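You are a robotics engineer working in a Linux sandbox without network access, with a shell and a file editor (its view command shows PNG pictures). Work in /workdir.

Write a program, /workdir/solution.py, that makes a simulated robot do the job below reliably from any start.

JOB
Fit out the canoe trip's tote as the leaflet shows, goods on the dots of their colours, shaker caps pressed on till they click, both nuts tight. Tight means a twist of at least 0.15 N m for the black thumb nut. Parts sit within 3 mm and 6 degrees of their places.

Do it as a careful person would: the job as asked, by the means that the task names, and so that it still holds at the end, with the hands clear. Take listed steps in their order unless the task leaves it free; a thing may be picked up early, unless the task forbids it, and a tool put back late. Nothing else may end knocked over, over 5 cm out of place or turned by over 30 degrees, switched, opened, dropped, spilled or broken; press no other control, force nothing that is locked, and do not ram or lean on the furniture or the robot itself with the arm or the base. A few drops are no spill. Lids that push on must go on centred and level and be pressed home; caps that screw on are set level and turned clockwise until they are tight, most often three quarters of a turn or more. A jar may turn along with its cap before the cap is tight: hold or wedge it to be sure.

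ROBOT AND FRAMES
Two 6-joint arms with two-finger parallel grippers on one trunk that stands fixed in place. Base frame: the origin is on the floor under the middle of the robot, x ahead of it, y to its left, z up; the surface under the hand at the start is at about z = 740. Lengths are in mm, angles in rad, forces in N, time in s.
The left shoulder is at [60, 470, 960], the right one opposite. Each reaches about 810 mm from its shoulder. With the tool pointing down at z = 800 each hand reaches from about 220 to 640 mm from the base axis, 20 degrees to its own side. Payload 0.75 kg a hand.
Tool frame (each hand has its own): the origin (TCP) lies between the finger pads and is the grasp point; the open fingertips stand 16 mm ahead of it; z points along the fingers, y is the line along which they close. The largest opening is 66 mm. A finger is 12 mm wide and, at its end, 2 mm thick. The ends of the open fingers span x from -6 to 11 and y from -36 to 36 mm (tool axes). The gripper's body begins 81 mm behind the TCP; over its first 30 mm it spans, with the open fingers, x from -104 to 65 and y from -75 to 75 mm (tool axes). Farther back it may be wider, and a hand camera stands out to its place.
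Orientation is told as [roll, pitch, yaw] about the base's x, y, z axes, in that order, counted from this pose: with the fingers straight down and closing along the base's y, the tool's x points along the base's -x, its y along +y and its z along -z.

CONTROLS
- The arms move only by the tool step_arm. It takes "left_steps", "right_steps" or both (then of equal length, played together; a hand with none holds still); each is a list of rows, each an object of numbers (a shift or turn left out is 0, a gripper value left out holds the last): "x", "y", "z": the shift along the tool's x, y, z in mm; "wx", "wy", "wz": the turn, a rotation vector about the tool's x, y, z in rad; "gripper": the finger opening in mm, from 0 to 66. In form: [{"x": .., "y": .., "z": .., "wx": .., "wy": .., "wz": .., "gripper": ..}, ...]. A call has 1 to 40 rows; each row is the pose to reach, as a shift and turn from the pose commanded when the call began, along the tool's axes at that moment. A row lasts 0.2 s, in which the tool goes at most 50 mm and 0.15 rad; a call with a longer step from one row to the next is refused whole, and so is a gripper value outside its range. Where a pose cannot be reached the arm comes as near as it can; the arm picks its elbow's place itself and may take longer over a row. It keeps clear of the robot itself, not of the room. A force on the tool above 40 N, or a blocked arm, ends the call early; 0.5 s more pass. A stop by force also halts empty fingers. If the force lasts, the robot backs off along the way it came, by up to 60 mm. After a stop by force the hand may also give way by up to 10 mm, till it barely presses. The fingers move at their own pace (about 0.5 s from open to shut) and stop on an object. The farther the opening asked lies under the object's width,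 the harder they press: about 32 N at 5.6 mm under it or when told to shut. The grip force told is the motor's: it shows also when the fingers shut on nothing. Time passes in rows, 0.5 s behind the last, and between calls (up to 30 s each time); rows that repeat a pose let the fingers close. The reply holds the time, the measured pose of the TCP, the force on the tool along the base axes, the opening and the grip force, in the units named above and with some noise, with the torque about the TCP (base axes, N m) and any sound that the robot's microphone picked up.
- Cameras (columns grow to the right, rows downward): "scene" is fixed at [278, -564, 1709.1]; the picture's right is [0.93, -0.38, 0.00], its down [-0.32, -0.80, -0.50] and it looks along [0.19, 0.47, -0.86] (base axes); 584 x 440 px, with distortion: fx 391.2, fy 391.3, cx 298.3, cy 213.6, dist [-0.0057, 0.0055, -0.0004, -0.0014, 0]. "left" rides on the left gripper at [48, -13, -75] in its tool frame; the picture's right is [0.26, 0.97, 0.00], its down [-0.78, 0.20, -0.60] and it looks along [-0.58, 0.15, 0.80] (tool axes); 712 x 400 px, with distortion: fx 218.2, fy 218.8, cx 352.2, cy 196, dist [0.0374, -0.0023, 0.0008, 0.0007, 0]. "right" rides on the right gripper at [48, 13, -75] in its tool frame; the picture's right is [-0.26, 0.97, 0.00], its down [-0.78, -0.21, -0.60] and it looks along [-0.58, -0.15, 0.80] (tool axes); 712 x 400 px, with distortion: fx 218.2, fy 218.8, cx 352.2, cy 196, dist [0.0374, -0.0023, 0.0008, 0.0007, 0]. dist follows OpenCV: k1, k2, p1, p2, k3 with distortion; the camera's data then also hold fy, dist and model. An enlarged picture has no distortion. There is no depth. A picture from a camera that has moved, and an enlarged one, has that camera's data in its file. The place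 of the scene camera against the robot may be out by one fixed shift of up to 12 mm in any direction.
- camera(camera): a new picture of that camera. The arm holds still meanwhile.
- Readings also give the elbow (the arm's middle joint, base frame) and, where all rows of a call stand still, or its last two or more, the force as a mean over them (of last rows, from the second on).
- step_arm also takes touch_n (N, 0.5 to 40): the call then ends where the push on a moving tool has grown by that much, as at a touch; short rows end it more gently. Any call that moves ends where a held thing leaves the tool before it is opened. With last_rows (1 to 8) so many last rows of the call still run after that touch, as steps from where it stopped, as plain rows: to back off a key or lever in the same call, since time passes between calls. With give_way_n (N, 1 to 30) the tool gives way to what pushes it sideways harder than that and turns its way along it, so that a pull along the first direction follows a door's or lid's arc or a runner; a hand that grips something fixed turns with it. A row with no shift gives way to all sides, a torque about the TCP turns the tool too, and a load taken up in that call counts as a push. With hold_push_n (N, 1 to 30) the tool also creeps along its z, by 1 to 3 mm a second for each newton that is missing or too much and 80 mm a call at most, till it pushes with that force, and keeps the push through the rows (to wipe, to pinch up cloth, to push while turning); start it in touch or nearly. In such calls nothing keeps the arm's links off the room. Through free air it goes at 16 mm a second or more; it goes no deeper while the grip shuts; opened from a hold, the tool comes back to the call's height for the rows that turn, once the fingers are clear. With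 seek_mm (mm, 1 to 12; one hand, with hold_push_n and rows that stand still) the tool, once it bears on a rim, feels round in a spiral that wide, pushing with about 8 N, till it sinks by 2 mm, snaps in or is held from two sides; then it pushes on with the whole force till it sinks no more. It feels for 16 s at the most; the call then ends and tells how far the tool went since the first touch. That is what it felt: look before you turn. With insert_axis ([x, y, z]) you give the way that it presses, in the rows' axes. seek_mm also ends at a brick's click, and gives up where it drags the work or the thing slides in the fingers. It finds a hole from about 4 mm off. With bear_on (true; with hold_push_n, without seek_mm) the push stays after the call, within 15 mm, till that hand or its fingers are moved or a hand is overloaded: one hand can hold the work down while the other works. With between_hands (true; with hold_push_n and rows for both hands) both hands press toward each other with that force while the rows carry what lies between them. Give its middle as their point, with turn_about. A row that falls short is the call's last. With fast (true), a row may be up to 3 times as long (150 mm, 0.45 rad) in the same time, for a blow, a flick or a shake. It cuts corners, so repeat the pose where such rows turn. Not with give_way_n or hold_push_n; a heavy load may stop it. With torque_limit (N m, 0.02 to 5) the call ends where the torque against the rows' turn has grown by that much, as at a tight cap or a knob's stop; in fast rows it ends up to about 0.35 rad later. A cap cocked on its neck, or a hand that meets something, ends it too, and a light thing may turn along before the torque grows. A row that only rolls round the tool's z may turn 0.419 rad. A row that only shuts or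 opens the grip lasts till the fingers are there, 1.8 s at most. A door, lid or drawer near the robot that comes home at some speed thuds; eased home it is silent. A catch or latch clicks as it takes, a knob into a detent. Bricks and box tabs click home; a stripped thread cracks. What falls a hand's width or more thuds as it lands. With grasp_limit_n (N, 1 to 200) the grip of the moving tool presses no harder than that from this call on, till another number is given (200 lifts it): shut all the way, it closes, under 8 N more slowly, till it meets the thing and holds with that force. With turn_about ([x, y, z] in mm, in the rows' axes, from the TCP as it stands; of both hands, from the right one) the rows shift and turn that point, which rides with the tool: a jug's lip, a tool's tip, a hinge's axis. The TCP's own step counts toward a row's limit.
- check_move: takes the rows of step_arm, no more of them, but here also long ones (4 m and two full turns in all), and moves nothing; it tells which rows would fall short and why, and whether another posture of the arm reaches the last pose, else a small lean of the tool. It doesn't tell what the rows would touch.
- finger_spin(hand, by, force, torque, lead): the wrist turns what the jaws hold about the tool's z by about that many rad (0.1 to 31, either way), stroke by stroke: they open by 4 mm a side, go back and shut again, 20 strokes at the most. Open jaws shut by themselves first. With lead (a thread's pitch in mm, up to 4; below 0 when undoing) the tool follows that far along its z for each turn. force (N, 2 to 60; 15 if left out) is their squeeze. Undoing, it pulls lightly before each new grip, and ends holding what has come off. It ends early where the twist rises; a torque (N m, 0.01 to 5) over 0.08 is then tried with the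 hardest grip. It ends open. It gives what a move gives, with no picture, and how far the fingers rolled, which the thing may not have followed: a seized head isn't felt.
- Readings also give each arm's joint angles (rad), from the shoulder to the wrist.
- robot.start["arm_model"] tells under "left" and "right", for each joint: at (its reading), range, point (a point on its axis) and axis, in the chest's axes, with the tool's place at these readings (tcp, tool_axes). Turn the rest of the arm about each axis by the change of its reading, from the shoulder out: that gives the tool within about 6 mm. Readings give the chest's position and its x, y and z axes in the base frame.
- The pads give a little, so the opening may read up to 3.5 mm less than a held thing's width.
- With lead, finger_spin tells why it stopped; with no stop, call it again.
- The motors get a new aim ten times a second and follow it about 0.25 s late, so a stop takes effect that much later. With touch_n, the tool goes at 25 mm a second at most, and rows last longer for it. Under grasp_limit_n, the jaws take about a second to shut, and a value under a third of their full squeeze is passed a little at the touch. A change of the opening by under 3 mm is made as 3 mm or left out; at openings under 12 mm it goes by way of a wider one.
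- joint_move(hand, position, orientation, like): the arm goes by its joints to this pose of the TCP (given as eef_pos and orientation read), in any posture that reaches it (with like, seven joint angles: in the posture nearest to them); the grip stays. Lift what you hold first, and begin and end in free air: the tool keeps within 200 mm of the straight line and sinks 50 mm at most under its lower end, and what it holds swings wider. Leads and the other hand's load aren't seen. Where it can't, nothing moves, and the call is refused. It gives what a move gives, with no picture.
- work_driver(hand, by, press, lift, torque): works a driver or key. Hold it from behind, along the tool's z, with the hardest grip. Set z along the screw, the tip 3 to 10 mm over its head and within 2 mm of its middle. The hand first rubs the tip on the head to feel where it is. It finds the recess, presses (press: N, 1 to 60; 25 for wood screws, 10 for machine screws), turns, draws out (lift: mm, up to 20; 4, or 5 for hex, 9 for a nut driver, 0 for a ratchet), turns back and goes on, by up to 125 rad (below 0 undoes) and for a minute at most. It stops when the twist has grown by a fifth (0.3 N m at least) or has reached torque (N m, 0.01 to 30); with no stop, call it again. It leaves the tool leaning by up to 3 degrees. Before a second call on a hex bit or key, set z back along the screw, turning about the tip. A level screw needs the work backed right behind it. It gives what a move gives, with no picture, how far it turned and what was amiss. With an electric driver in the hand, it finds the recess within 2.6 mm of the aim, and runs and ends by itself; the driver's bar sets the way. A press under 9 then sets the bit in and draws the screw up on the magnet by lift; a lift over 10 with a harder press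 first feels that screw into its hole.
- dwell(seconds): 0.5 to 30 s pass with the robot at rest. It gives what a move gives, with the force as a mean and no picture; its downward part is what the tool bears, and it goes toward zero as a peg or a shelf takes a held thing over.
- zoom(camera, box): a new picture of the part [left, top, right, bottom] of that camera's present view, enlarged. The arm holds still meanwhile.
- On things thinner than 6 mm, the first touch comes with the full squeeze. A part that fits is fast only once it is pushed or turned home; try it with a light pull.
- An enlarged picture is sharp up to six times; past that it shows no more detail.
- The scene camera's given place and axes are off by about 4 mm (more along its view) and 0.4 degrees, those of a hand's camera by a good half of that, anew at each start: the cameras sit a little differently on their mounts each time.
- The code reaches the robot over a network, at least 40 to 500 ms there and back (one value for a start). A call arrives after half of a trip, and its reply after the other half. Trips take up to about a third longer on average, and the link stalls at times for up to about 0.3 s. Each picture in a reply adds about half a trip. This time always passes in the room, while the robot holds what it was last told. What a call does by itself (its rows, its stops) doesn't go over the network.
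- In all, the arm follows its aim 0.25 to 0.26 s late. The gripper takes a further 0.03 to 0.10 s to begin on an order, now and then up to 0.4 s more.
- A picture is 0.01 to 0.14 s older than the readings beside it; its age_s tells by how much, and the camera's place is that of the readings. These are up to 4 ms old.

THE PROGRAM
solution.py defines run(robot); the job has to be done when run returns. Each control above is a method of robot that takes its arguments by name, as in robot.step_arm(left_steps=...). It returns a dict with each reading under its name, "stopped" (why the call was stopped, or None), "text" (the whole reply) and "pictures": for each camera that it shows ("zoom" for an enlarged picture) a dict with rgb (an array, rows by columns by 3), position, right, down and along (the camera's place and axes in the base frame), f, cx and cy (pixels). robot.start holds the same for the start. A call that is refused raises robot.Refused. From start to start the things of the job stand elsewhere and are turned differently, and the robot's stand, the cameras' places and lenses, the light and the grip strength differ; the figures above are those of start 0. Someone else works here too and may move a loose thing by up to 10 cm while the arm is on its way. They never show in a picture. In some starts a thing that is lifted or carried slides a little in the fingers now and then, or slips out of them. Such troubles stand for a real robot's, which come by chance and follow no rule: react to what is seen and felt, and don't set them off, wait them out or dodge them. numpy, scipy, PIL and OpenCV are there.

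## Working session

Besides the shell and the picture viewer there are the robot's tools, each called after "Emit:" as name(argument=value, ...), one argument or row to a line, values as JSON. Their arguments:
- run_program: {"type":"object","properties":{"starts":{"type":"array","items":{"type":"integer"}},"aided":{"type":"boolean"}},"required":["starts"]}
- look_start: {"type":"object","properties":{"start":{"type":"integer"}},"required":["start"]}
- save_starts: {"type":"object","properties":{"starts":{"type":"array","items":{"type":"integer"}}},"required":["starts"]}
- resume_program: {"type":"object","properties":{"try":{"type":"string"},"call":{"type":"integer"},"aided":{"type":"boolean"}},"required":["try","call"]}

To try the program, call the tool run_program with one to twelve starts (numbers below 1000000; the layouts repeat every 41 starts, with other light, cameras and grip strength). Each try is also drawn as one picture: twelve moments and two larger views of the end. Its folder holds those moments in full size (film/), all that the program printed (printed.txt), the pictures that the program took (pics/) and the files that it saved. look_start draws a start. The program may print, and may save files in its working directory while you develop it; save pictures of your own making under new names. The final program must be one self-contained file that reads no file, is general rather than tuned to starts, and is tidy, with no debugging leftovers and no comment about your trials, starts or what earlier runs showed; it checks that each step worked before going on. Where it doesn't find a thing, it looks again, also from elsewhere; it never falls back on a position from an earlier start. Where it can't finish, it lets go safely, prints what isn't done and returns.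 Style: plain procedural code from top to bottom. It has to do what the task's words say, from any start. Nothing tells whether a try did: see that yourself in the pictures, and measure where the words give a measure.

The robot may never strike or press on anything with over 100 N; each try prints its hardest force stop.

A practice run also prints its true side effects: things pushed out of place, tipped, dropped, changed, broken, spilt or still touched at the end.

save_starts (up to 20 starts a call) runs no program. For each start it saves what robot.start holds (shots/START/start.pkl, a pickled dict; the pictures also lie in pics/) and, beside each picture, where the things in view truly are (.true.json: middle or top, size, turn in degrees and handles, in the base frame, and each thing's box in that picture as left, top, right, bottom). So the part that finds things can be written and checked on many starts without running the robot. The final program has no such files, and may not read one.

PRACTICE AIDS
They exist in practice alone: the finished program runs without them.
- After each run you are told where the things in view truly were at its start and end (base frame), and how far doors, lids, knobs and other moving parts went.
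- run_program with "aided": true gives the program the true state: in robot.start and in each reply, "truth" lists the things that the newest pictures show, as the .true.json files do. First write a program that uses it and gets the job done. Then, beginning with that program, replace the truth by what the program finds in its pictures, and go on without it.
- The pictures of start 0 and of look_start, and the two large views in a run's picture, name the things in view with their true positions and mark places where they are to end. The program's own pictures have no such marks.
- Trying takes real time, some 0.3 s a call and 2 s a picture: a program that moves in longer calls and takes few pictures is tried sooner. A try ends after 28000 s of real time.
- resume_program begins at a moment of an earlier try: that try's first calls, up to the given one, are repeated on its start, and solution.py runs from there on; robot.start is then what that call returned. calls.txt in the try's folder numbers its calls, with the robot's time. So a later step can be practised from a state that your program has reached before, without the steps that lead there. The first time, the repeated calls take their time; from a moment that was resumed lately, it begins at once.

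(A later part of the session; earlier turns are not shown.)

```bash
cd /workdir/dev; wc -l src/*.py; cat src/01_base.py src/02_motion.py
```

```text
   199 src/01_base.py
   185 src/02_motion.py
   220 src/03_shapes.py
   159 src/04_travel.py
   226 src/05_vision.py
   174 src/06_calib.py
   198 src/07_survey.py
   154 src/08_plan.py
   239 src/09_handle.py
   155 src/10_arrange.py
   291 src/11_steps.py
  2200 total
"""Fit out the canoe trip's tote: dividers, goods, shaker caps, carrying bar and thumb nuts.

Poses are 4 x 4 matrices in the base frame, lengths are in mm and angles in rad. A thing is a dict with
its kind, its name and its pose; its frame lies at the middle of its foot, with z up.
"""
import math
import pickle, time, traceback  #DBG

import cv2
import numpy as np
from scipy.optimize import least_squares, linear_sum_assignment
from scipy.spatial import ConvexHull
from scipy.spatial.transform import Rotation

TABLE = 740.0
HANDS = ("left", "right")
SIDE = {"left": 1.0, "right": -1.0}
OTHER = {"left": "right", "right": "left"}
UP = np.array([0.0, 0.0, 1.0])

STATE = {}
ARMS = {}
THINGS = []
LOG = []  #DBG
def dbg(*a):  #DBG
    with open('dbg.txt', 'a') as f: print(f"[{STATE.get('calls', 0)} {STATE.get('time', 0):.0f}s]", *[np.round(v, 2).tolist() if isinstance(v, (np.ndarray, float, np.floating)) else v for v in a], file=f)  #DBG
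def six(T): return np.r_[T[:3, 3], np.degrees(turn_of(T))]  #DBG


class Trouble(Exception):
    """A step did not come out as it should."""


# ---------------------------------------------------------------- poses

def rot_x(a):
    c, s = math.cos(a), math.sin(a)
    return np.array([[1.0, 0, 0], [0, c, -s], [0, s, c]])


def rot_y(a):
    c, s = math.cos(a), math.sin(a)
    return np.array([[c, 0, s], [0, 1.0, 0], [-s, 0, c]])


def rot_z(a):
    c, s = math.cos(a), math.sin(a)
    return np.array([[c, -s, 0], [s, c, 0], [0, 0, 1.0]])


def rot_about(w):
    angle = math.sqrt(w[0] ** 2 + w[1] ** 2 + w[2] ** 2)
    if angle < 1e-15:
        return np.eye(3)
    k = np.array([[0, -w[2], w[1]], [w[2], 0, -w[0]], [-w[1], w[0], 0]]) / angle
    return np.eye(3) + math.sin(angle) * k + (1 - math.cos(angle)) * k @ k


def pose(place=(0, 0, 0), axes=None):
    T = np.eye(4)
    T[:3, 3] = place
    if axes is not None:
        T[:3, :3] = axes
    return T


def flat(x, y, yaw=0.0, z=TABLE):
    return pose((x, y, z), rot_z(yaw))


def inverse(T):
    return pose(-T[:3, :3].T @ T[:3, 3], T[:3, :3].T)


def apply(T, points):
    return np.asarray(points, float) @ T[:3, :3].T + T[:3, 3]


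def shifted(T, by):
    return pose(T[:3, 3] + by, T[:3, :3])


def turn_of(T):
    return Rotation.from_matrix(T[:3, :3]).as_rotvec()


def twist_of(T):
    return np.concatenate([T[:3, 3], turn_of(T)])


def twisted(x):
    return pose(x[:3], rot_about(x[3:6]))


def yaw_of(T):
    return math.atan2(T[1, 0], T[0, 0])


def tilt_of(T):
    return math.acos(min(1.0, max(-1.0, T[2, 2])))


def wrapped(a):
    return (a + math.pi) % (2 * math.pi) - math.pi


def heading(a):
    return np.array([math.cos(a), math.sin(a), 0.0])


def between(A, B, t):
    return pose(A[:3, 3] + t * (B[:3, 3] - A[:3, 3]), A[:3, :3] @ rot_about(t * turn_of(inverse(A) @ B)))


def pointing_down(yaw, lean=0.0):
    """Tool axes with the camera looking toward yaw, and the fingers leaning that way by lean."""
    return rot_z(yaw) @ rot_y(math.pi - lean)


# ---------------------------------------------------------------- kinematics

UPPER_ARM = np.array([60.0, 0.0, 300.0])
FOREARM = 300.0
WRIST_TO_TCP = 200.0
SHOULDER = {hand: np.array([60.0, 470.0 * SIDE[hand], 960.0]) for hand in HANDS}
JOINT_LOW = np.array([-2.9, -1.7, 0.5, -2.2, 0.2, -2.92])
JOINT_HIGH = np.array([2.9, 1.205, 2.75, 2.2, 2.12, 2.92])
LEEWAY = np.array([1.0, 0.05, 1.0, 1.0, 0.5, 1.0])
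MOUNT = {hand: pose((47.72, -12.63 * SIDE[hand], -75.0),
                    rot_z(-math.pi / 2 - 0.2587 * SIDE[hand]) @ rot_x(0.6395) @ rot_z(math.pi)) for hand in HANDS}


def links(hand, q):
    """The elbow, the wrist and the tool pose at these six joint angles."""
    way = -SIDE[hand]
    axes = rot_z(way * q[0]) @ rot_y(q[1])
    elbow = SHOULDER[hand] + axes @ UPPER_ARM
    axes = axes @ rot_y(q[2])
    wrist = elbow + FOREARM * axes[:, 2]
    axes = axes @ rot_z(way * q[3]) @ rot_y(q[4]) @ rot_z(way * q[5])
    return elbow, wrist, pose(wrist + WRIST_TO_TCP * axes[:, 2], axes)


def forward(hand, q):
    return links(hand, q)[2]


def backward(hand, T):
    """The joint angles, elbow up, for a tool pose; beyond its reach the arm is taken as stretched."""
    way = -SIDE[hand]
    x, y, z = T[:3, 3] - WRIST_TO_TCP * T[:3, 2] - SHOULDER[hand]
    upper, crook = math.hypot(UPPER_ARM[0], UPPER_ARM[2]), math.atan2(UPPER_ARM[0], UPPER_ARM[2])
    bend = math.acos(min(1.0, max(-1.0, (x * x + y * y + z * z - upper ** 2 - FOREARM ** 2) / (2 * upper * FOREARM))))
    swing = math.atan2(y, x)
    lift = (math.atan2(math.hypot(x, y), z) - crook
            - math.atan2(FOREARM * math.sin(bend), upper + FOREARM * math.cos(bend)))
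    W = (rot_z(swing) @ rot_y(lift + bend + crook)).T @ T[:3, :3]
    return np.array([way * swing, lift, bend + crook, way * math.atan2(W[1, 2], W[0, 2]),
                     math.acos(min(1.0, max(-1.0, W[2, 2]))), way * math.atan2(W[2, 1], -W[2, 0])])


def joint_errors(q, trim):
    """How far the links truly stand from the motors' readings: offsets, sag under their weight and gearing."""
    fore = q[1] + q[2]
    on_wrist = 0.7 * (math.sin(fore) * math.cos(q[4]) + math.cos(fore) * math.sin(q[4]) * math.cos(q[3]))
    on_elbow = 3.7 * math.sin(fore) + on_wrist
    on_shoulder = 6.4 * math.sin(q[1] + 0.2) + on_elbow
    on_roll = -0.7 * math.sin(fore) * math.sin(q[4]) * math.sin(q[3])
    load = np.array([0.0, on_shoulder - 7, on_elbow - 3.5, on_roll, on_wrist, 0.0])
    return trim[0:6] + trim[12:18] * load + trim[18:24] * (q - (0.7, 0.4, 1.2, 0.0, 1.3, 0.0))


def true_stand(hand, trim):
    return shifted(twisted(trim[24:30]), SHOULDER[hand]) @ pose(-SHOULDER[hand])


def true_tool(hand, q, trim=None):
    if trim is None:
        return ARMS[hand]["stand"] @ forward(hand, q + joint_errors(q, ARMS[hand]["trim"]))
    return true_stand(hand, trim) @ forward(hand, q + joint_errors(q, trim))


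def true_mount(hand, trim=None):
    return MOUNT[hand] @ twisted((ARMS[hand]["trim"] if trim is None else trim)[6:12])


def in_range(q, spare):
    return (q > JOINT_LOW + spare * LEEWAY).all() and (q < JOINT_HIGH - spare * LEEWAY).all()


def joints_for(hand, T, spare=0.0):
    """The motor angles that truly put the tool at T, or None where that is out of reach."""
    real = backward(hand, inverse(ARMS[hand]["stand"]) @ T)
    if real[2] < JOINT_LOW[2] - 0.1:
        return None
    q = real - joint_errors(real - ARMS[hand]["trim"][:6], ARMS[hand]["trim"])
    return q if in_range(q, spare) else None


# ---------------------------------------------------------------- motion

PLAY = np.array([4.5, 12.0, 8.0, 3.0, 4.0, 4.0]) * 1e-3
STIFFNESS = np.array([85.0, 235.0, 210.0, 25.0, 85.0, 10.0])
OPEN = 66.0
SPREAD = np.random.default_rng(0).random(20000)


def note(reply):
    """Take in the readings of a reply."""
    STATE["text"] = reply["text"]
    STATE['calls'] = STATE.get('calls', -1) + 1; STATE['time'] = reply.get('time_s', STATE.get('time', 0))  #DBG
    if 'truth' in reply: STATE['truth'] = reply['truth']  #DBG
    for hand in HANDS:
        if hand + "_eef_pos" in reply:
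            arm = ARMS[hand]
            axes = Rotation.from_euler("xyz", reply[hand + "_orientation"]).as_matrix() @ pointing_down(0.0)
            arm["read"] = pose(reply[hand + "_eef_pos"], axes)
            arm["q"] = backward(hand, pose(arm["read"][:3, 3] + arm["bias"][:3], rot_about(arm["bias"][3:]) @ axes))
            arm["width"] = reply[hand + "_width"]
            arm["force"] = np.array(reply[hand + "_contact_force"])
            arm["torque"] = np.array(reply[hand + "_wrist_torque"])
            carry_along(hand)
    return reply


def carry_along(hand):
    held = ARMS[hand]["held"]
    if held is not None:
        held["pose"] = tool(hand) @ held["in hand"]


def wake(robot):
    STATE.clear()
    STATE["robot"] = robot
    THINGS.clear()
    for hand in HANDS:
        ARMS[hand] = {"trim": np.zeros(30), "stand": np.eye(4), "bias": np.zeros(6), "slack": np.zeros(6), "held": None, "looks": 0}
    note(robot.start)
    for arm in ARMS.values():
        arm["aim"] = arm["q"].copy()


def tool(hand):
    return true_tool(hand, ARMS[hand]["q"])


def restart(hand):
    """After a stop, or a move that the robot made by itself, the command lies where the arm is."""
    ARMS[hand].update(aim=ARMS[hand]["q"].copy(), slack=np.zeros(6))


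def play_rows(hand, path, pressing=False, grip=None, **options):
    """Send one row for each set of joint angles, leading each joint by the play that its friction takes up."""
    arm = ARMS[hand]
    while len(path):
        start = inverse(forward(hand, arm["aim"] + arm["slack"]))
        aim, slack, rows = arm["aim"], arm["slack"], []
        for q in path[:40]:
            lead = np.clip(slack + 4 * (q - aim), -PLAY, PLAY)
            step = twist_of(start @ forward(hand, q + lead))
            if rows and np.linalg.norm(step[3:]) > 2.6:
                break
            aim, slack = q, lead
            rows.append(dict(zip(("x", "y", "z", "wx", "wy", "wz"), map(float, step))))
            if grip is not None:
                rows[-1]["gripper"] = float(grip)
        path = path[len(rows):]
        reply = note(STATE["robot"].step_arm(**{hand + "_steps": rows}, **options))
        arm.update(aim=aim if pressing else arm["q"].copy(), slack=slack)
        extra = [l for l in reply['text'].split('\n') if not l.startswith(('time_s', 'left_', 'right_', 'chest')) and 'joints allow' not in l]  #DBG
        if extra: dbg('  !!', hand, extra)  #DBG
        if STATE.get('trace'): dbg('      rows', hand, len(rows), 'miss', tool(hand)[:3, 3] - true_tool(hand, aim)[:3, 3], 'F', arm['force'], 'w', arm['width'])  #DBG
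        if reply["stopped"] or "out of reach" in reply["text"]:
            restart(hand)
            return False
    return True


def paced(hand, path, pace):
    """Fill in a path of joint angles so that no row is longer than pace, with a gentle start and end."""
    path = np.array(path)
    fine = np.concatenate([np.linspace(a, b, 2 + int(np.abs(b - a).max() / 0.05))[1:] for a, b in zip(path, path[1:])])
    fine = np.vstack([path[:1], fine])
    poses = [forward(hand, q) for q in fine]
    steps = [max(np.linalg.norm(b[:3, 3] - a[:3, 3]) / pace, np.linalg.norm(b[:3, :3] - a[:3, :3]) / 1.414 / (pace / 330),
                 1e-6) for a, b in zip(poses, poses[1:])]
    along = np.concatenate([[0], np.cumsum(steps)])
    count = int(along[-1] + (2.0 if along[-1] > 1 else 1.0))
    weights = np.minimum(1.0, np.minimum(np.arange(count), np.arange(count)[::-1]) * 0.5 + 0.5)
    marks = np.cumsum(weights) / weights.sum() * along[-1]
    return [np.array([np.interp(mark, along, joint) for joint in fine.T]) for mark in marks]


def sweep(hand, path, pace=30.0, **options):
    return play_rows(hand, paced(hand, [ARMS[hand]["aim"], *path], pace), **options)


def line_to(hand, A, B, spacing=10.0):
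    """Joint angles along the straight line from A to B, or None where it leaves the arm's reach."""
    count = 1 + int(max(np.linalg.norm(B[:3, 3] - A[:3, 3]), 150 * np.linalg.norm(turn_of(inverse(A) @ B))) / spacing)
    path = [joints_for(hand, between(A, B, (i + 1) / count), -0.07) for i in range(count)]
    if any(q is None for q in path) or any(np.abs(a - b).max() > 1 for a, b in zip(path, path[1:])):
        return None
    return path


def posture(hand, T):
    q = joints_for(hand, T, -0.07)
    if q is None:
        raise Trouble(f"the {hand} hand can't reach its place")
    return q


def aimed(hand):
    return true_tool(hand, ARMS[hand]["aim"])


def glide(hand, T, pace=15.0, **options):
    """Move the tool along a straight line to T."""
    path = line_to(hand, aimed(hand), T, min(pace, 10.0))
    if path is None:
        raise Trouble(f"the {hand} hand can't reach along its line")
    return sweep(hand, path, pace, **options)


def set_fingers(hand, width, **options):
    """Open or shut the fingers while the arm keeps its command."""
    note(STATE["robot"].step_arm(**{hand + "_steps": [{"gripper": float(width)}] * 3}, **options))


def close_on(hand, width):
    """Bring the fingers gently up to a thing of that width, then squeeze it."""
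    openings = [width + 2, width - 1.5, width - 4.5] if width > 16 else []
    note(STATE["robot"].step_arm(**{hand + "_steps": [{"gripper": float(w)} for w in openings + [0, 0, 0]]}))


def press(hand, point, forces):
    """Push straight down at a point with each force in turn until a snap is heard, and ease off again.

    Each joint is sent as far beyond its place as its share of the load bends it, so nothing pushes sideways.
    """
    arm = ARMS[hand]
    start, local, heard = arm["q"].copy(), apply(inverse(tool(hand)), point), False
    levers = np.array([point[2] - apply(true_tool(hand, start + 1e-4 * unit), local)[2] for unit in np.eye(6)]) / 0.1
    for force in forces:
        goal = start + force * levers / STIFFNESS
        went = play_rows(hand, [*np.linspace(arm["aim"], goal, 6)[1:], goal], pressing=True)
        heard = "snap" in STATE["text"]
        dbg('    press', force, apply(tool(hand), local) - point, arm['force'])  #DBG
        if heard or not went:
            break
    play_rows(hand, np.linspace(arm["aim"], arm["q"], 6)[1:])
    return heard


def roll(hand, by, step, **options):
    """Turn the wrist alone, clockwise as the hand sees it; returns whether it went all the way."""
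    aim = ARMS[hand]["aim"]
    goal = aim + (0, 0, 0, 0, 0, -SIDE[hand] * by)
    return play_rows(hand, [*np.linspace(aim, goal, 2 + int(abs(by) / step))[1:], goal, goal], pressing=True, **options)


def settle(hand, T, marks, within, run_in=13.0):
    """Bring the tool down to T so that the marks (tool frame) are right to within that much sideways.

    A joint stops most evenly when it has been running, so every try comes from above with a slight turn that
    keeps all joints moving. What is left of the miss is averaged over the tries and taken out.
    """
    arm, goal, middle = ARMS[hand], posture(hand, T), apply(T, np.mean(marks, axis=0))
    starts = [joints_for(hand, pose(middle + run_in * UP, rot_about(0.035 * turn - 0.0175)) @ pose(-middle) @ T, -0.15)
              for turn in SPREAD[:180].reshape(-1, 3)]
    run = max((goal - q for q in starts if q is not None), key=lambda run: np.abs(run / (5, 9, 9, 13, 13, 3)).min(), default=0 * goal)
    for attempt in range(14):
        rows = paced(hand, [arm["aim"], goal - run], 15.0) + [goal - run * t for t in (1.0, 0.72, 0.46, 0.24, 0.08, 0.0)]
        if not play_rows(hand, rows, pressing=True):
            raise Trouble(f"the {hand} hand met something")
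        arm["aim"] = arm["aim"] + (arm["q"] - arm["aim"]) / min(attempt + 1.3, 4)
        miss = apply(tool(hand), marks) - apply(T, marks)
        allowed = within * (1 + 0.08 * attempt)
        if np.linalg.norm(miss[:, :2], axis=1).max() < allowed and np.abs(miss[:, 2]).max() < 0.6 + allowed:
            break
    dbg('    settle', hand, attempt + 1, np.linalg.norm(miss[:, :2], axis=1).max(), miss[:, 2])  #DBG
```

```bash
cd /workdir/dev; cat src/03_shapes.py src/04_travel.py
```

```text
# ---------------------------------------------------------------- shapes
# A shape holds convex solids (as planes), points on its sharp edges with their directions, and barrels:
# round parts (one end, its radius, the other end, its radius) whose outline depends on the view.

PLANES = 20
FLOOR = 9.0
WALL = 52.0
POST = 150.0
STUD = 176.0
STUD_X = 146.5
PITCH = 66.0
DOT_RADIUS = 16.75
RACK_ROWS = (0.0, 40.0, 80.0, 120.0)
GOODS = {
    "oil flask": ("flask", -1.5, 0.5, (0.09, 0.08, -0.56)),
    "syrup flask": ("flask", -0.5, 0.5, (0.01, -0.41, -0.69)),
    "soap flask": ("flask", 0.5, 0.5, (-0.90, -0.32, 0.37)),
    "match tin": ("tin", 1.5, 0.5, (-0.28, -0.10, 0.23)),
    "salt shaker": ("shaker", -1.5, -0.5, (0.32, 0.49, 0.74)),
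    "pepper shaker": ("shaker", -0.5, -0.5, (-0.87, -0.71, -0.40)),
    "cinnamon shaker": ("shaker", 0.5, -0.5, (-0.23, -0.51, -0.54)),
    "chili shaker": ("shaker", 1.5, -0.5, (-0.01, -0.83, -0.67)),
}
DOTS = np.array([(column * PITCH, row * PITCH, FLOOR) for _, column, row, _ in GOODS.values()])
DOT_TINTS = np.array([tint for *_, tint in GOODS.values()])


def hull(corners):
    corners = np.asarray(corners, float)
    planes = ConvexHull(corners).equations
    planes = planes[np.unique(np.round(planes * (200, 200, 200, 5)), axis=0, return_index=True)[1]]
    assert len(planes) <= PLANES, len(planes)  #DBG
    middle = (corners.min(0) + corners.max(0)) / 2
    return np.resize(planes, (PLANES, 4)), middle, np.linalg.norm(corners - middle, axis=1).max(), corners


def block(xs, ys, zs):
    return hull([(x, y, z) for x in xs for y in ys for z in zs])


def drum(x, y, z0, r0, z1, r1):
    turns = np.arange(16) * math.pi / 8
    return hull([(x + r * math.cos(a), y + r * math.sin(a), z) for z, r in ((z0, r0), (z1, r1)) for a in turns])


def edge(*corners):
    rows = []
    for a, b in zip(np.array(corners, float), np.array(corners[1:], float)):
        length = np.linalg.norm(b - a)
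        count = max(1, round(length))
        rows += [np.concatenate([a + (b - a) * (i + 0.5) / count, (b - a) / length]) for i in range(count)]
    return np.array(rows)


def ring(x, y, z, radius):
    a = np.linspace(0, 2 * math.pi, max(12, round(2 * math.pi * radius)), endpoint=False)
    return np.column_stack([x + radius * np.cos(a), y + radius * np.sin(a), 0 * a + z, -np.sin(a), np.cos(a), 0 * a])


def shape(solids, edges=(), barrels=()):
    planes, middles, radii, corners = zip(*solids)
    return {"planes": np.array(planes), "middles": np.array(middles), "radii": np.array(radii), "corners": corners,
            "barrels": list(barrels), "edges": np.vstack(list(edges) + [np.zeros((0, 6))])}


def tote_shape():
    solids = [block((-139.5, 139.5), (-73.5, 73.5), (0, FLOOR))]
    edges = [ring(x, y, z + 0.2, DOT_RADIUS) for x, y, z in DOTS] + [edge((-129.5, -68.5, WALL), (129.5, -68.5, WALL))]
    barrels = []
    for s in (-1, 1):
        solids += [block((-139.5, 139.5), (63.5 * s, 73.5 * s), (0, WALL)), block((129.5 * s, 139.5 * s), (-73.5, 73.5), (0, WALL)),
                   hull([(s * STUD_X + u * a, v * b, z) for u in (-1, 1) for v in (-1, 1) for a, b in ((7, 11.8), (5.8, 13))
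                         for z in (4, POST)]), drum(s * STUD_X, 0, POST, 3, STUD, 3)]
        barrels += [((s * STUD_X, 0, POST + 2), 2.9, (s * STUD_X, 0, STUD - 2), 2.9)]
        barrels += [((s * STUD_X + u, v, WALL + 10), 2, (s * STUD_X + u, v, POST - 4), 2) for u in (-5, 5) for v in (-11, 11)]
        edges += [edge((-139, 73.5 * s, WALL), (139, 73.5 * s, WALL))]
        for x in (-PITCH, 0, PITCH):
            for u in (-1, 1):
                edges += [edge((x + 4.3 * u, 63.5 * s, WALL), (x + 4.3 * u, 68.5 * s, WALL)),
                          edge((x + 2.9 * u, 63.5 * s, FLOOR + 10), (x + 2.9 * u, 63.5 * s, WALL - 4))]
        for a, b in ((-129.5, -70.3), (-61.7, -4.3), (4.3, 61.7), (70.3, 129.5)):
            edges += [edge((a, 63.5 * s, WALL), (b, 63.5 * s, WALL))]
        for v in (-1, 1):
            edges += [edge((129.5 * s, 63.5 * v, WALL), (129.5 * s, 4.3 * v, WALL), (134.5 * s, 4.3 * v, WALL)),
                      edge((139.5 * s, 73 * v, WALL), (139.5 * s, 15 * v, WALL)),
                      edge((129.5 * s, 2.9 * v, FLOOR + 10), (129.5 * s, 2.9 * v, WALL - 4))]
    return shape(solids, edges, barrels)


def turned_shape(profile, rings):
    """A round thing, from the (height, radius) corners of its profile and those that show as rings."""
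    parts = [(z0, r0, z1, r1) for (z0, r0), (z1, r1) in zip(profile, profile[1:]) if z1 > z0]
    return shape([drum(0, 0, *part) for part in parts], [ring(0, 0, z, r) for z, r in rings],
                 [((0, 0, z0), r0, (0, 0, z1), r1) for z0, r0, z1, r1 in parts if z1 - z0 > 8])


def divider_shape(half, slots, mouth):
    """A divider whose slots open toward its top (mouth 1) or its foot (mouth -1)."""
    open_z, root_z, shut_z = 30 + 29.8 * mouth, 30 - 0.5 * mouth, 30 - 29.8 * mouth
    ends = [-half] + [x + d for x in slots for d in (-2.9, 2.9)] + [half]
    solids = [block((-half, half), (-2.5, 2.5), (shut_z, root_z))]
    solids += [block(span, (-2.5, 2.5), (shut_z, open_z)) for span in zip(ends[::2], ends[1::2])]
    edges = [edge((x, -2.5, 59.8), (x, 2.5, 59.8)) for x in (-half, half)]
    for y in (-2.5, 2.5):
        edges += [edge((-half + 2, y, shut_z), (half - 2, y, shut_z))]
        edges += [edge((a + 2, y, open_z), (b - 2, y, open_z)) for a, b in zip(ends[::2], ends[1::2])]
        edges += [edge((x, y, 2), (x, y, 59.8)) for x in (-half, half)]
        edges += [edge((x, y, root_z), (x, y, open_z - 2 * mouth)) for x in ends[1:-1]]
    return shape(solids, edges)


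def bar_shape():
    solids = [hull([(x, s * y, 8 + t * z) for x in (-136, 136) for s in (-1, 1) for t in (-1, 1) for y, z in ((12, 5), (9, 8))])]
    barrels = [((-130, y, z), 4.7, (130, y, z), 4.7) for y in (-7, 7) for z in (5, 11)]
    edges = []
    for x in (-STUD_X, STUD_X):
        solids.append(drum(x, 0, 0, 13, 16, 13))
        barrels.append(((x, 0, 0), 12.9, (x, 0, 16), 12.9))
        edges += [ring(x, 0, 0, 12.9), ring(x, 0, 16, 12.9)] + [ring(x, 0, 16, 3.67)] * 2
    return shape(solids, edges, barrels)


def finger_shape(s):
    rows = ((16.5, -2, 8.5, 0, 2), (-35, -21, 23, 4.5, 24.5), (-50, -27, 30, 6.5, 27), (-72, -25, 25, 7.5, 28))
    return shape([hull([(x, s * y, z) for z, x0, x1, y0, y1 in rows for x in (x0, x1) for y in (y0, y1)])])


def palm_shape(s):
    return shape([block((-18, 18), (-75, 75), (-96, -70)), block((38, 65), (-26 * s, 0), (-90, -66)),
                  block((-104, -55), (-21, 21), (-137, -96)), block((-55, 60), (-21, 21), (-130, -96)),
                  drum(0, 0, -230, 45, -130, 45)])


SHAPES = {
    "table": shape([block((0, 690), (-650, 650), (-40, 0))], [edge((350, 650, 0), (0, 650, 0), (0, -650, 0), (350, -650, 0))]),
    "leaflet": shape([hull([(x, y, z) for y in (-212, 212) for x, z in ((0, 0), (152, 263), (200, 0))])],
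                     [edge((0, -212, 0), (0, 212, 0)), edge((48.5, -202, 84), (48.5, 202, 84))]),
    "tote": tote_shape(),
    "long divider": divider_shape(133.8, (-PITCH, 0, PITCH), 1),
    "short divider": divider_shape(67.9, (0,), -1),
    "rack": shape([block((-76, 76), (-24, 144), (0, 8))]
                  + [block((28 * s, 52 * s), (y + 3.3 * t, y + 8.3 * t), (0, 22))
                     for s in (-1, 1) for t in (-1, 1) for y in RACK_ROWS]),
    "bar": bar_shape(),
    "shaker": turned_shape([(0, 23.9), (73.8, 23.9), (73.8, 18), (84, 18)], [(0, 23.9), (73.8, 23.9), (73.8, 18), (84, 18)]),
    "capped shaker": turned_shape([(0, 23.9), (85, 23.9), (85, 22.9), (89, 22.9)], [(0, 23.9), (74.4, 23.9), (89, 22.9)]),
    "flask": turned_shape([(0, 24.3), (88, 24.3), (100, 13.3), (114, 13.2)], [(0, 24.3), (88, 24.3), (100, 13.3), (114, 13.2)]),
    "tin": turned_shape([(0, 23.3), (84, 23.3), (84, 23.5), (93.5, 23.5), (95, 22)], [(0, 23.3), (84, 23.5), (95, 22)]),
    "cap": turned_shape([(0, 23.8), (10, 23.8), (10, 22.9), (14, 22.9)], [(0, 23.8), (14, 22.9)]),
    "nut": turned_shape([(2.4, 13.7), (14.4, 13.6)], [(2.4, 13.7), (14.4, 13.5), (14.4, 3.37), (14.4, 3.37)]),
    "finger+": finger_shape(1),
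    "finger-": finger_shape(-1),
    "left palm": palm_shape(1),
    "right palm": palm_shape(-1),
    "base": shape([block((-300, 168), (-585, 585), (700, 830))] + [drum(x, y, 830, 100, 960, 100) for x, y, _ in SHOULDER.values()]),
    "limb": shape([drum(0, 0, -40, 45, FOREARM, 35)]),
}


def fingers(T, width):
    return [{"kind": "finger+", "pose": T @ pose((0, width / 2, 0))}, {"kind": "finger-", "pose": T @ pose((0, -width / 2, 0))}]


def arm_parts(hand, q, width):
    """The fingers, the palm and the two limbs of an arm, as things."""
    T = true_tool(hand, q)
    joints = [SHOULDER[hand], links(hand, q)[0], apply(T, (0, 0, -WRIST_TO_TCP))]
    parts = fingers(T, width) + [{"kind": hand + " palm", "pose": T}]
    for start, (x, y, z) in zip(joints, np.diff(joints, axis=0)):
        parts.append({"kind": "limb", "pose": pose(start, rot_z(math.atan2(y, x)) @ rot_y(math.atan2(math.hypot(x, y), z)))})
    return parts


def other_arm(hand):
    return arm_parts(OTHER[hand], ARMS[OTHER[hand]]["q"], ARMS[OTHER[hand]]["width"])


def forget(thing):
    THINGS[:] = [known for known in THINGS if known is not thing]


def riders_of(thing):
    return [rider for rider in THINGS if rider.get("on") is thing]


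def put(thing, T):
    """Give a thing a new pose; what stands on it goes along."""
    for rider in riders_of(thing):
        rider["pose"] = T @ inverse(thing["pose"]) @ rider["pose"]
    thing["pose"] = T


def solids_of(things, grow=0.0):
    """The planes, middles and radii of all solids of these things, in the base frame."""
    planes, middles, radii = [np.zeros((0, PLANES, 4))], [np.zeros((0, 3))], [np.zeros(0)]
    for thing in things:
        form = SHAPES[thing["kind"]]
        planes.append(form["planes"] @ inverse(thing["pose"]) - (0, 0, 0, grow))
        middles.append(apply(thing["pose"], form["middles"]))
        radii.append(form["radii"] + 2 * abs(grow))
    return np.concatenate(planes), np.concatenate(middles), np.concatenate(radii)


def hidden(points, eye, solids):
    """Which of the points have one of the solids between them and the eye."""
    planes, middles, radii = solids
    rays = points - eye
    length = np.linalg.norm(rays, axis=1, keepdims=True)
    along = np.clip((rays / length) @ (middles - eye).T, 0, length)
    point, solid = np.nonzero(((middles - eye) ** 2).sum(1) - along * (2 * (rays / length) @ (middles - eye).T - along) < radii ** 2)
    near = np.einsum("nkj,nj->nk", planes[solid, :, :3], points[point]) + planes[solid, :, 3]
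    far = (planes[..., :3] @ eye + planes[..., 3])[solid]
    cut = near / np.where(near == far, 1e-9, near - far)
    enter = np.where(near > 0, np.where(far > 0, 2.0, cut), 0.0).max(1, initial=0)
    leave = np.where((near <= 0) & (far > 0), cut, 1.0).min(1, initial=1)
    result = np.zeros(len(points), bool)
    result[point[enter < leave]] = True
    return result


# ---------------------------------------------------------------- keeping clear

FAR = 30.0
BASE = solids_of([{"kind": "base", "pose": np.eye(4)}])


def skin(corners, step):
    """Points about step apart on a convex solid, its corners and edges first."""
    count = int(2 * np.ptp(corners, axis=0).max() / step) + 1
    shares = np.array([(i, j, count - i - j) for i in range(count + 1) for j in range(count + 1 - i)]) / count
    shares = shares[np.argsort(-(shares == 0).sum(1), kind="stable")]
    points = np.einsum("sk,fkj->sfj", shares, corners[ConvexHull(corners).simplices]).reshape(-1, 3)
    return points[np.unique(np.floor(points / step), axis=0, return_index=True)[1]]


def skin_of(thing):
    form = SHAPES[thing["kind"]]
    if "skin" not in form:
        form["skin"] = np.vstack([skin(corners, max(6.0, radius / 7 if radius > 150 else min(11.0, radius / 7)))
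                                  for corners, radius in zip(form["corners"], form["radii"])])
    return form["skin"]


def gap(points, solids):
    """How far the points stay from the solids, up to FAR."""
    planes, low, high = solids[0], points.min(0), points.max(0)
    nearest = planes[..., :3] @ ((low + high) / 2) + planes[..., 3] - np.abs(planes[..., :3]) @ ((high - low) / 2)
    planes = planes[nearest.max(1, initial=-FAR) < FAR].transpose(1, 0, 2).reshape(-1, 4).astype(np.float32)
    depths = planes[:, :3] @ points.T.astype(np.float32) + planes[:, 3:]
    return float(depths.reshape(PLANES, -1).max(0).min(initial=FAR))


def room_for(parts, solids):
    return min(gap(apply(part["pose"], skin_of(part)), solids) for part in parts)


def off_base(hand, q):
    """How far the hand stays from the robot's own base, both truly and as the arm's controller reckons it."""
    tools = [T for T in (forward(hand, q), true_tool(hand, q)) if T[0, 3] < 430]
    return min([room_for(fingers(T, OPEN) + [{"kind": hand + " palm", "pose": T}], BASE) for T in tools], default=FAR)


def obstacles(hand, *but):
    """The solids that this hand has to keep clear of."""
    but += (ARMS[hand]["held"],)
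    things = solids_of([thing for thing in THINGS if not any(thing is one for one in but)])
    return tuple(np.concatenate(pair) for pair in zip(things, solids_of(other_arm(hand), 8.0)))


def moving_parts(hand, q):
    parts, held = arm_parts(hand, q, ARMS[hand]["width"]), ARMS[hand]["held"]
    if held is not None:
        parts.append({"kind": held["kind"], "pose": parts[2]["pose"] @ held["in hand"]})
    return parts[:3] + parts[4:]


def leg(hand, a, b):
    """Joint angles along the line from a to b, with the wrist turned so that a held thing stays upright."""
    count, held = 1 + int(np.abs((b - a) * (600, 600, 450, 250, 250, 150)).max() / 12), ARMS[hand]["held"]
    path = list(np.linspace(a, b, count + 1))
    if held is not None:
        ups = [forward(hand, q)[:3, :3] @ held["in hand"][:3, 2] for q in path]
        for i in range(1, count):
            T, up = forward(hand, path[i]), ups[0] + (ups[-1] - ups[0]) * i / count
            axes = rot_about(np.cross(ups[i], up)) @ T[:3, :3]
            path[i] = backward(hand, pose(T[:3, 3] + WRIST_TO_TCP * (axes[:, 2] - T[:3, 2]), axes))
    return path


def leg_is_clear(hand, path, solids, ends, spare):
    """Whether the arm can follow the path with room to spare; near the ends it need have no more room than there."""
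    path = np.array(path)
    if not in_range(path, -0.1) or np.abs(np.diff(path, axis=0)).max() > 0.4:
        return False
    for q in path[np.argsort(SPREAD[:len(path)])]:
        parts = moving_parts(hand, q)
        wanted = min([spare] + [room - 1.5 + 0.1 * np.linalg.norm(parts[2]["pose"][:3, 3] - place) for place, room in ends])
        if min(room_for(parts, solids), off_base(hand, q)) < wanted:
            return False
    return True


def raised(hand, q, rise):
    """Joint angles for the tool that much higher, leaning and drawn in as far as the arm's reach asks."""
    T = true_tool(hand, q)
    out = heading(math.atan2(*(T[:3, 3] - SHOULDER[hand])[1::-1]))
    for k in range(60):
        axes = rot_about(np.cross(out, UP) * min(0.0175 * k, 0.28)) @ T[:3, :3]
        higher = joints_for(hand, pose(T[:3, 3] + rise * UP - 7.5 * max(0, k - 16) * out, axes), -0.05)
        if higher is not None and np.abs(higher - q).max() < 1.5:
            return higher
    return None


def route(hand, start, goal, spare=14.0):
    """The legs of a clear way between two postures, over all that stands on the table; None if there is none."""
    solids, known, rng = obstacles(hand), {}, np.random.default_rng(3)
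    ends = [(true_tool(hand, q)[:3, 3], min(room_for(moving_parts(hand, q), solids), off_base(hand, q)))
            for q in (start, goal)]

    def legs_through(*stops):
        stops = [start] + [q for q in stops if q is not None] + [goal]
        for a, b in zip(stops, stops[1:]):
            key = a.tobytes() + b.tobytes()
            if key not in known:
                path = leg(hand, a, b)
                known[key] = path if leg_is_clear(hand, path, solids, ends, spare) else None
            if known[key] is None:
                return None
        return [known[a.tobytes() + b.tobytes()] for a, b in zip(stops, stops[1:])]

    rises, above = np.array([0, 25, 55, 90, 130, 180, 240]), []
    for q in (start, goal):
        lowest = min(apply(part["pose"], skin_of(part))[:, 2].min() for part in moving_parts(hand, q))
        least = max(0.0, TABLE + 125 - lowest) if np.linalg.norm(ends[0][0] - ends[1][0]) > 90 else 0.0
        above.append([raised(hand, q, rise) if rise else None for rise in least + rises])
    for i, j in sorted(np.ndindex(len(rises), len(rises)), key=sum):
        legs = legs_through(above[0][i], above[1][j])
        if legs:
            return legs
    for _ in range(150):
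        a, b = (side[rng.integers(5)] for side in above)
        middle = raised(hand, (start + goal) / 2 + rng.normal(size=6) * (0.3, 0.15, 0.3, 0, 0, 0.5), rng.uniform(40, 220))
        held = ARMS[hand]["held"]
        if middle is not None and (held is None or tilt_of(true_tool(hand, middle) @ held["in hand"]) < 0.45):
            legs = legs_through(a, middle, b)
            if legs:
                return legs
    return route(hand, start, goal, 6.0) if spare > 6 else None


def follow(hand, legs):
    pace = 40.0 if ARMS[hand]["held"] is None else 25.0
    if not play_rows(hand, [q for path in legs for q in paced(hand, path, pace) + [path[-1]]]):
        raise Trouble(f"the {hand} hand was stopped on its way")


def parking(hand):
    return joints_for(hand, pose((290, 430 * SIDE[hand], 1090), pointing_down(0.0)))


def park(hand):
    """Draw the hand back to its own side, high above everything."""
    if np.abs(ARMS[hand]["q"] - parking(hand)).max() > 0.15:
        legs = route(hand, ARMS[hand]["aim"], parking(hand))
        if legs is None:
            raise Trouble(f"the {hand} hand can't draw back")
        follow(hand, legs)


def travel(hand, goal):
    """Take the hand to a posture by a clear way, with the other one out of that way."""
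    park(OTHER[hand])
    legs = route(hand, ARMS[hand]["aim"], goal)
    if legs is None:
        raise Trouble(f"the {hand} hand finds no clear way")
    follow(hand, legs)
```

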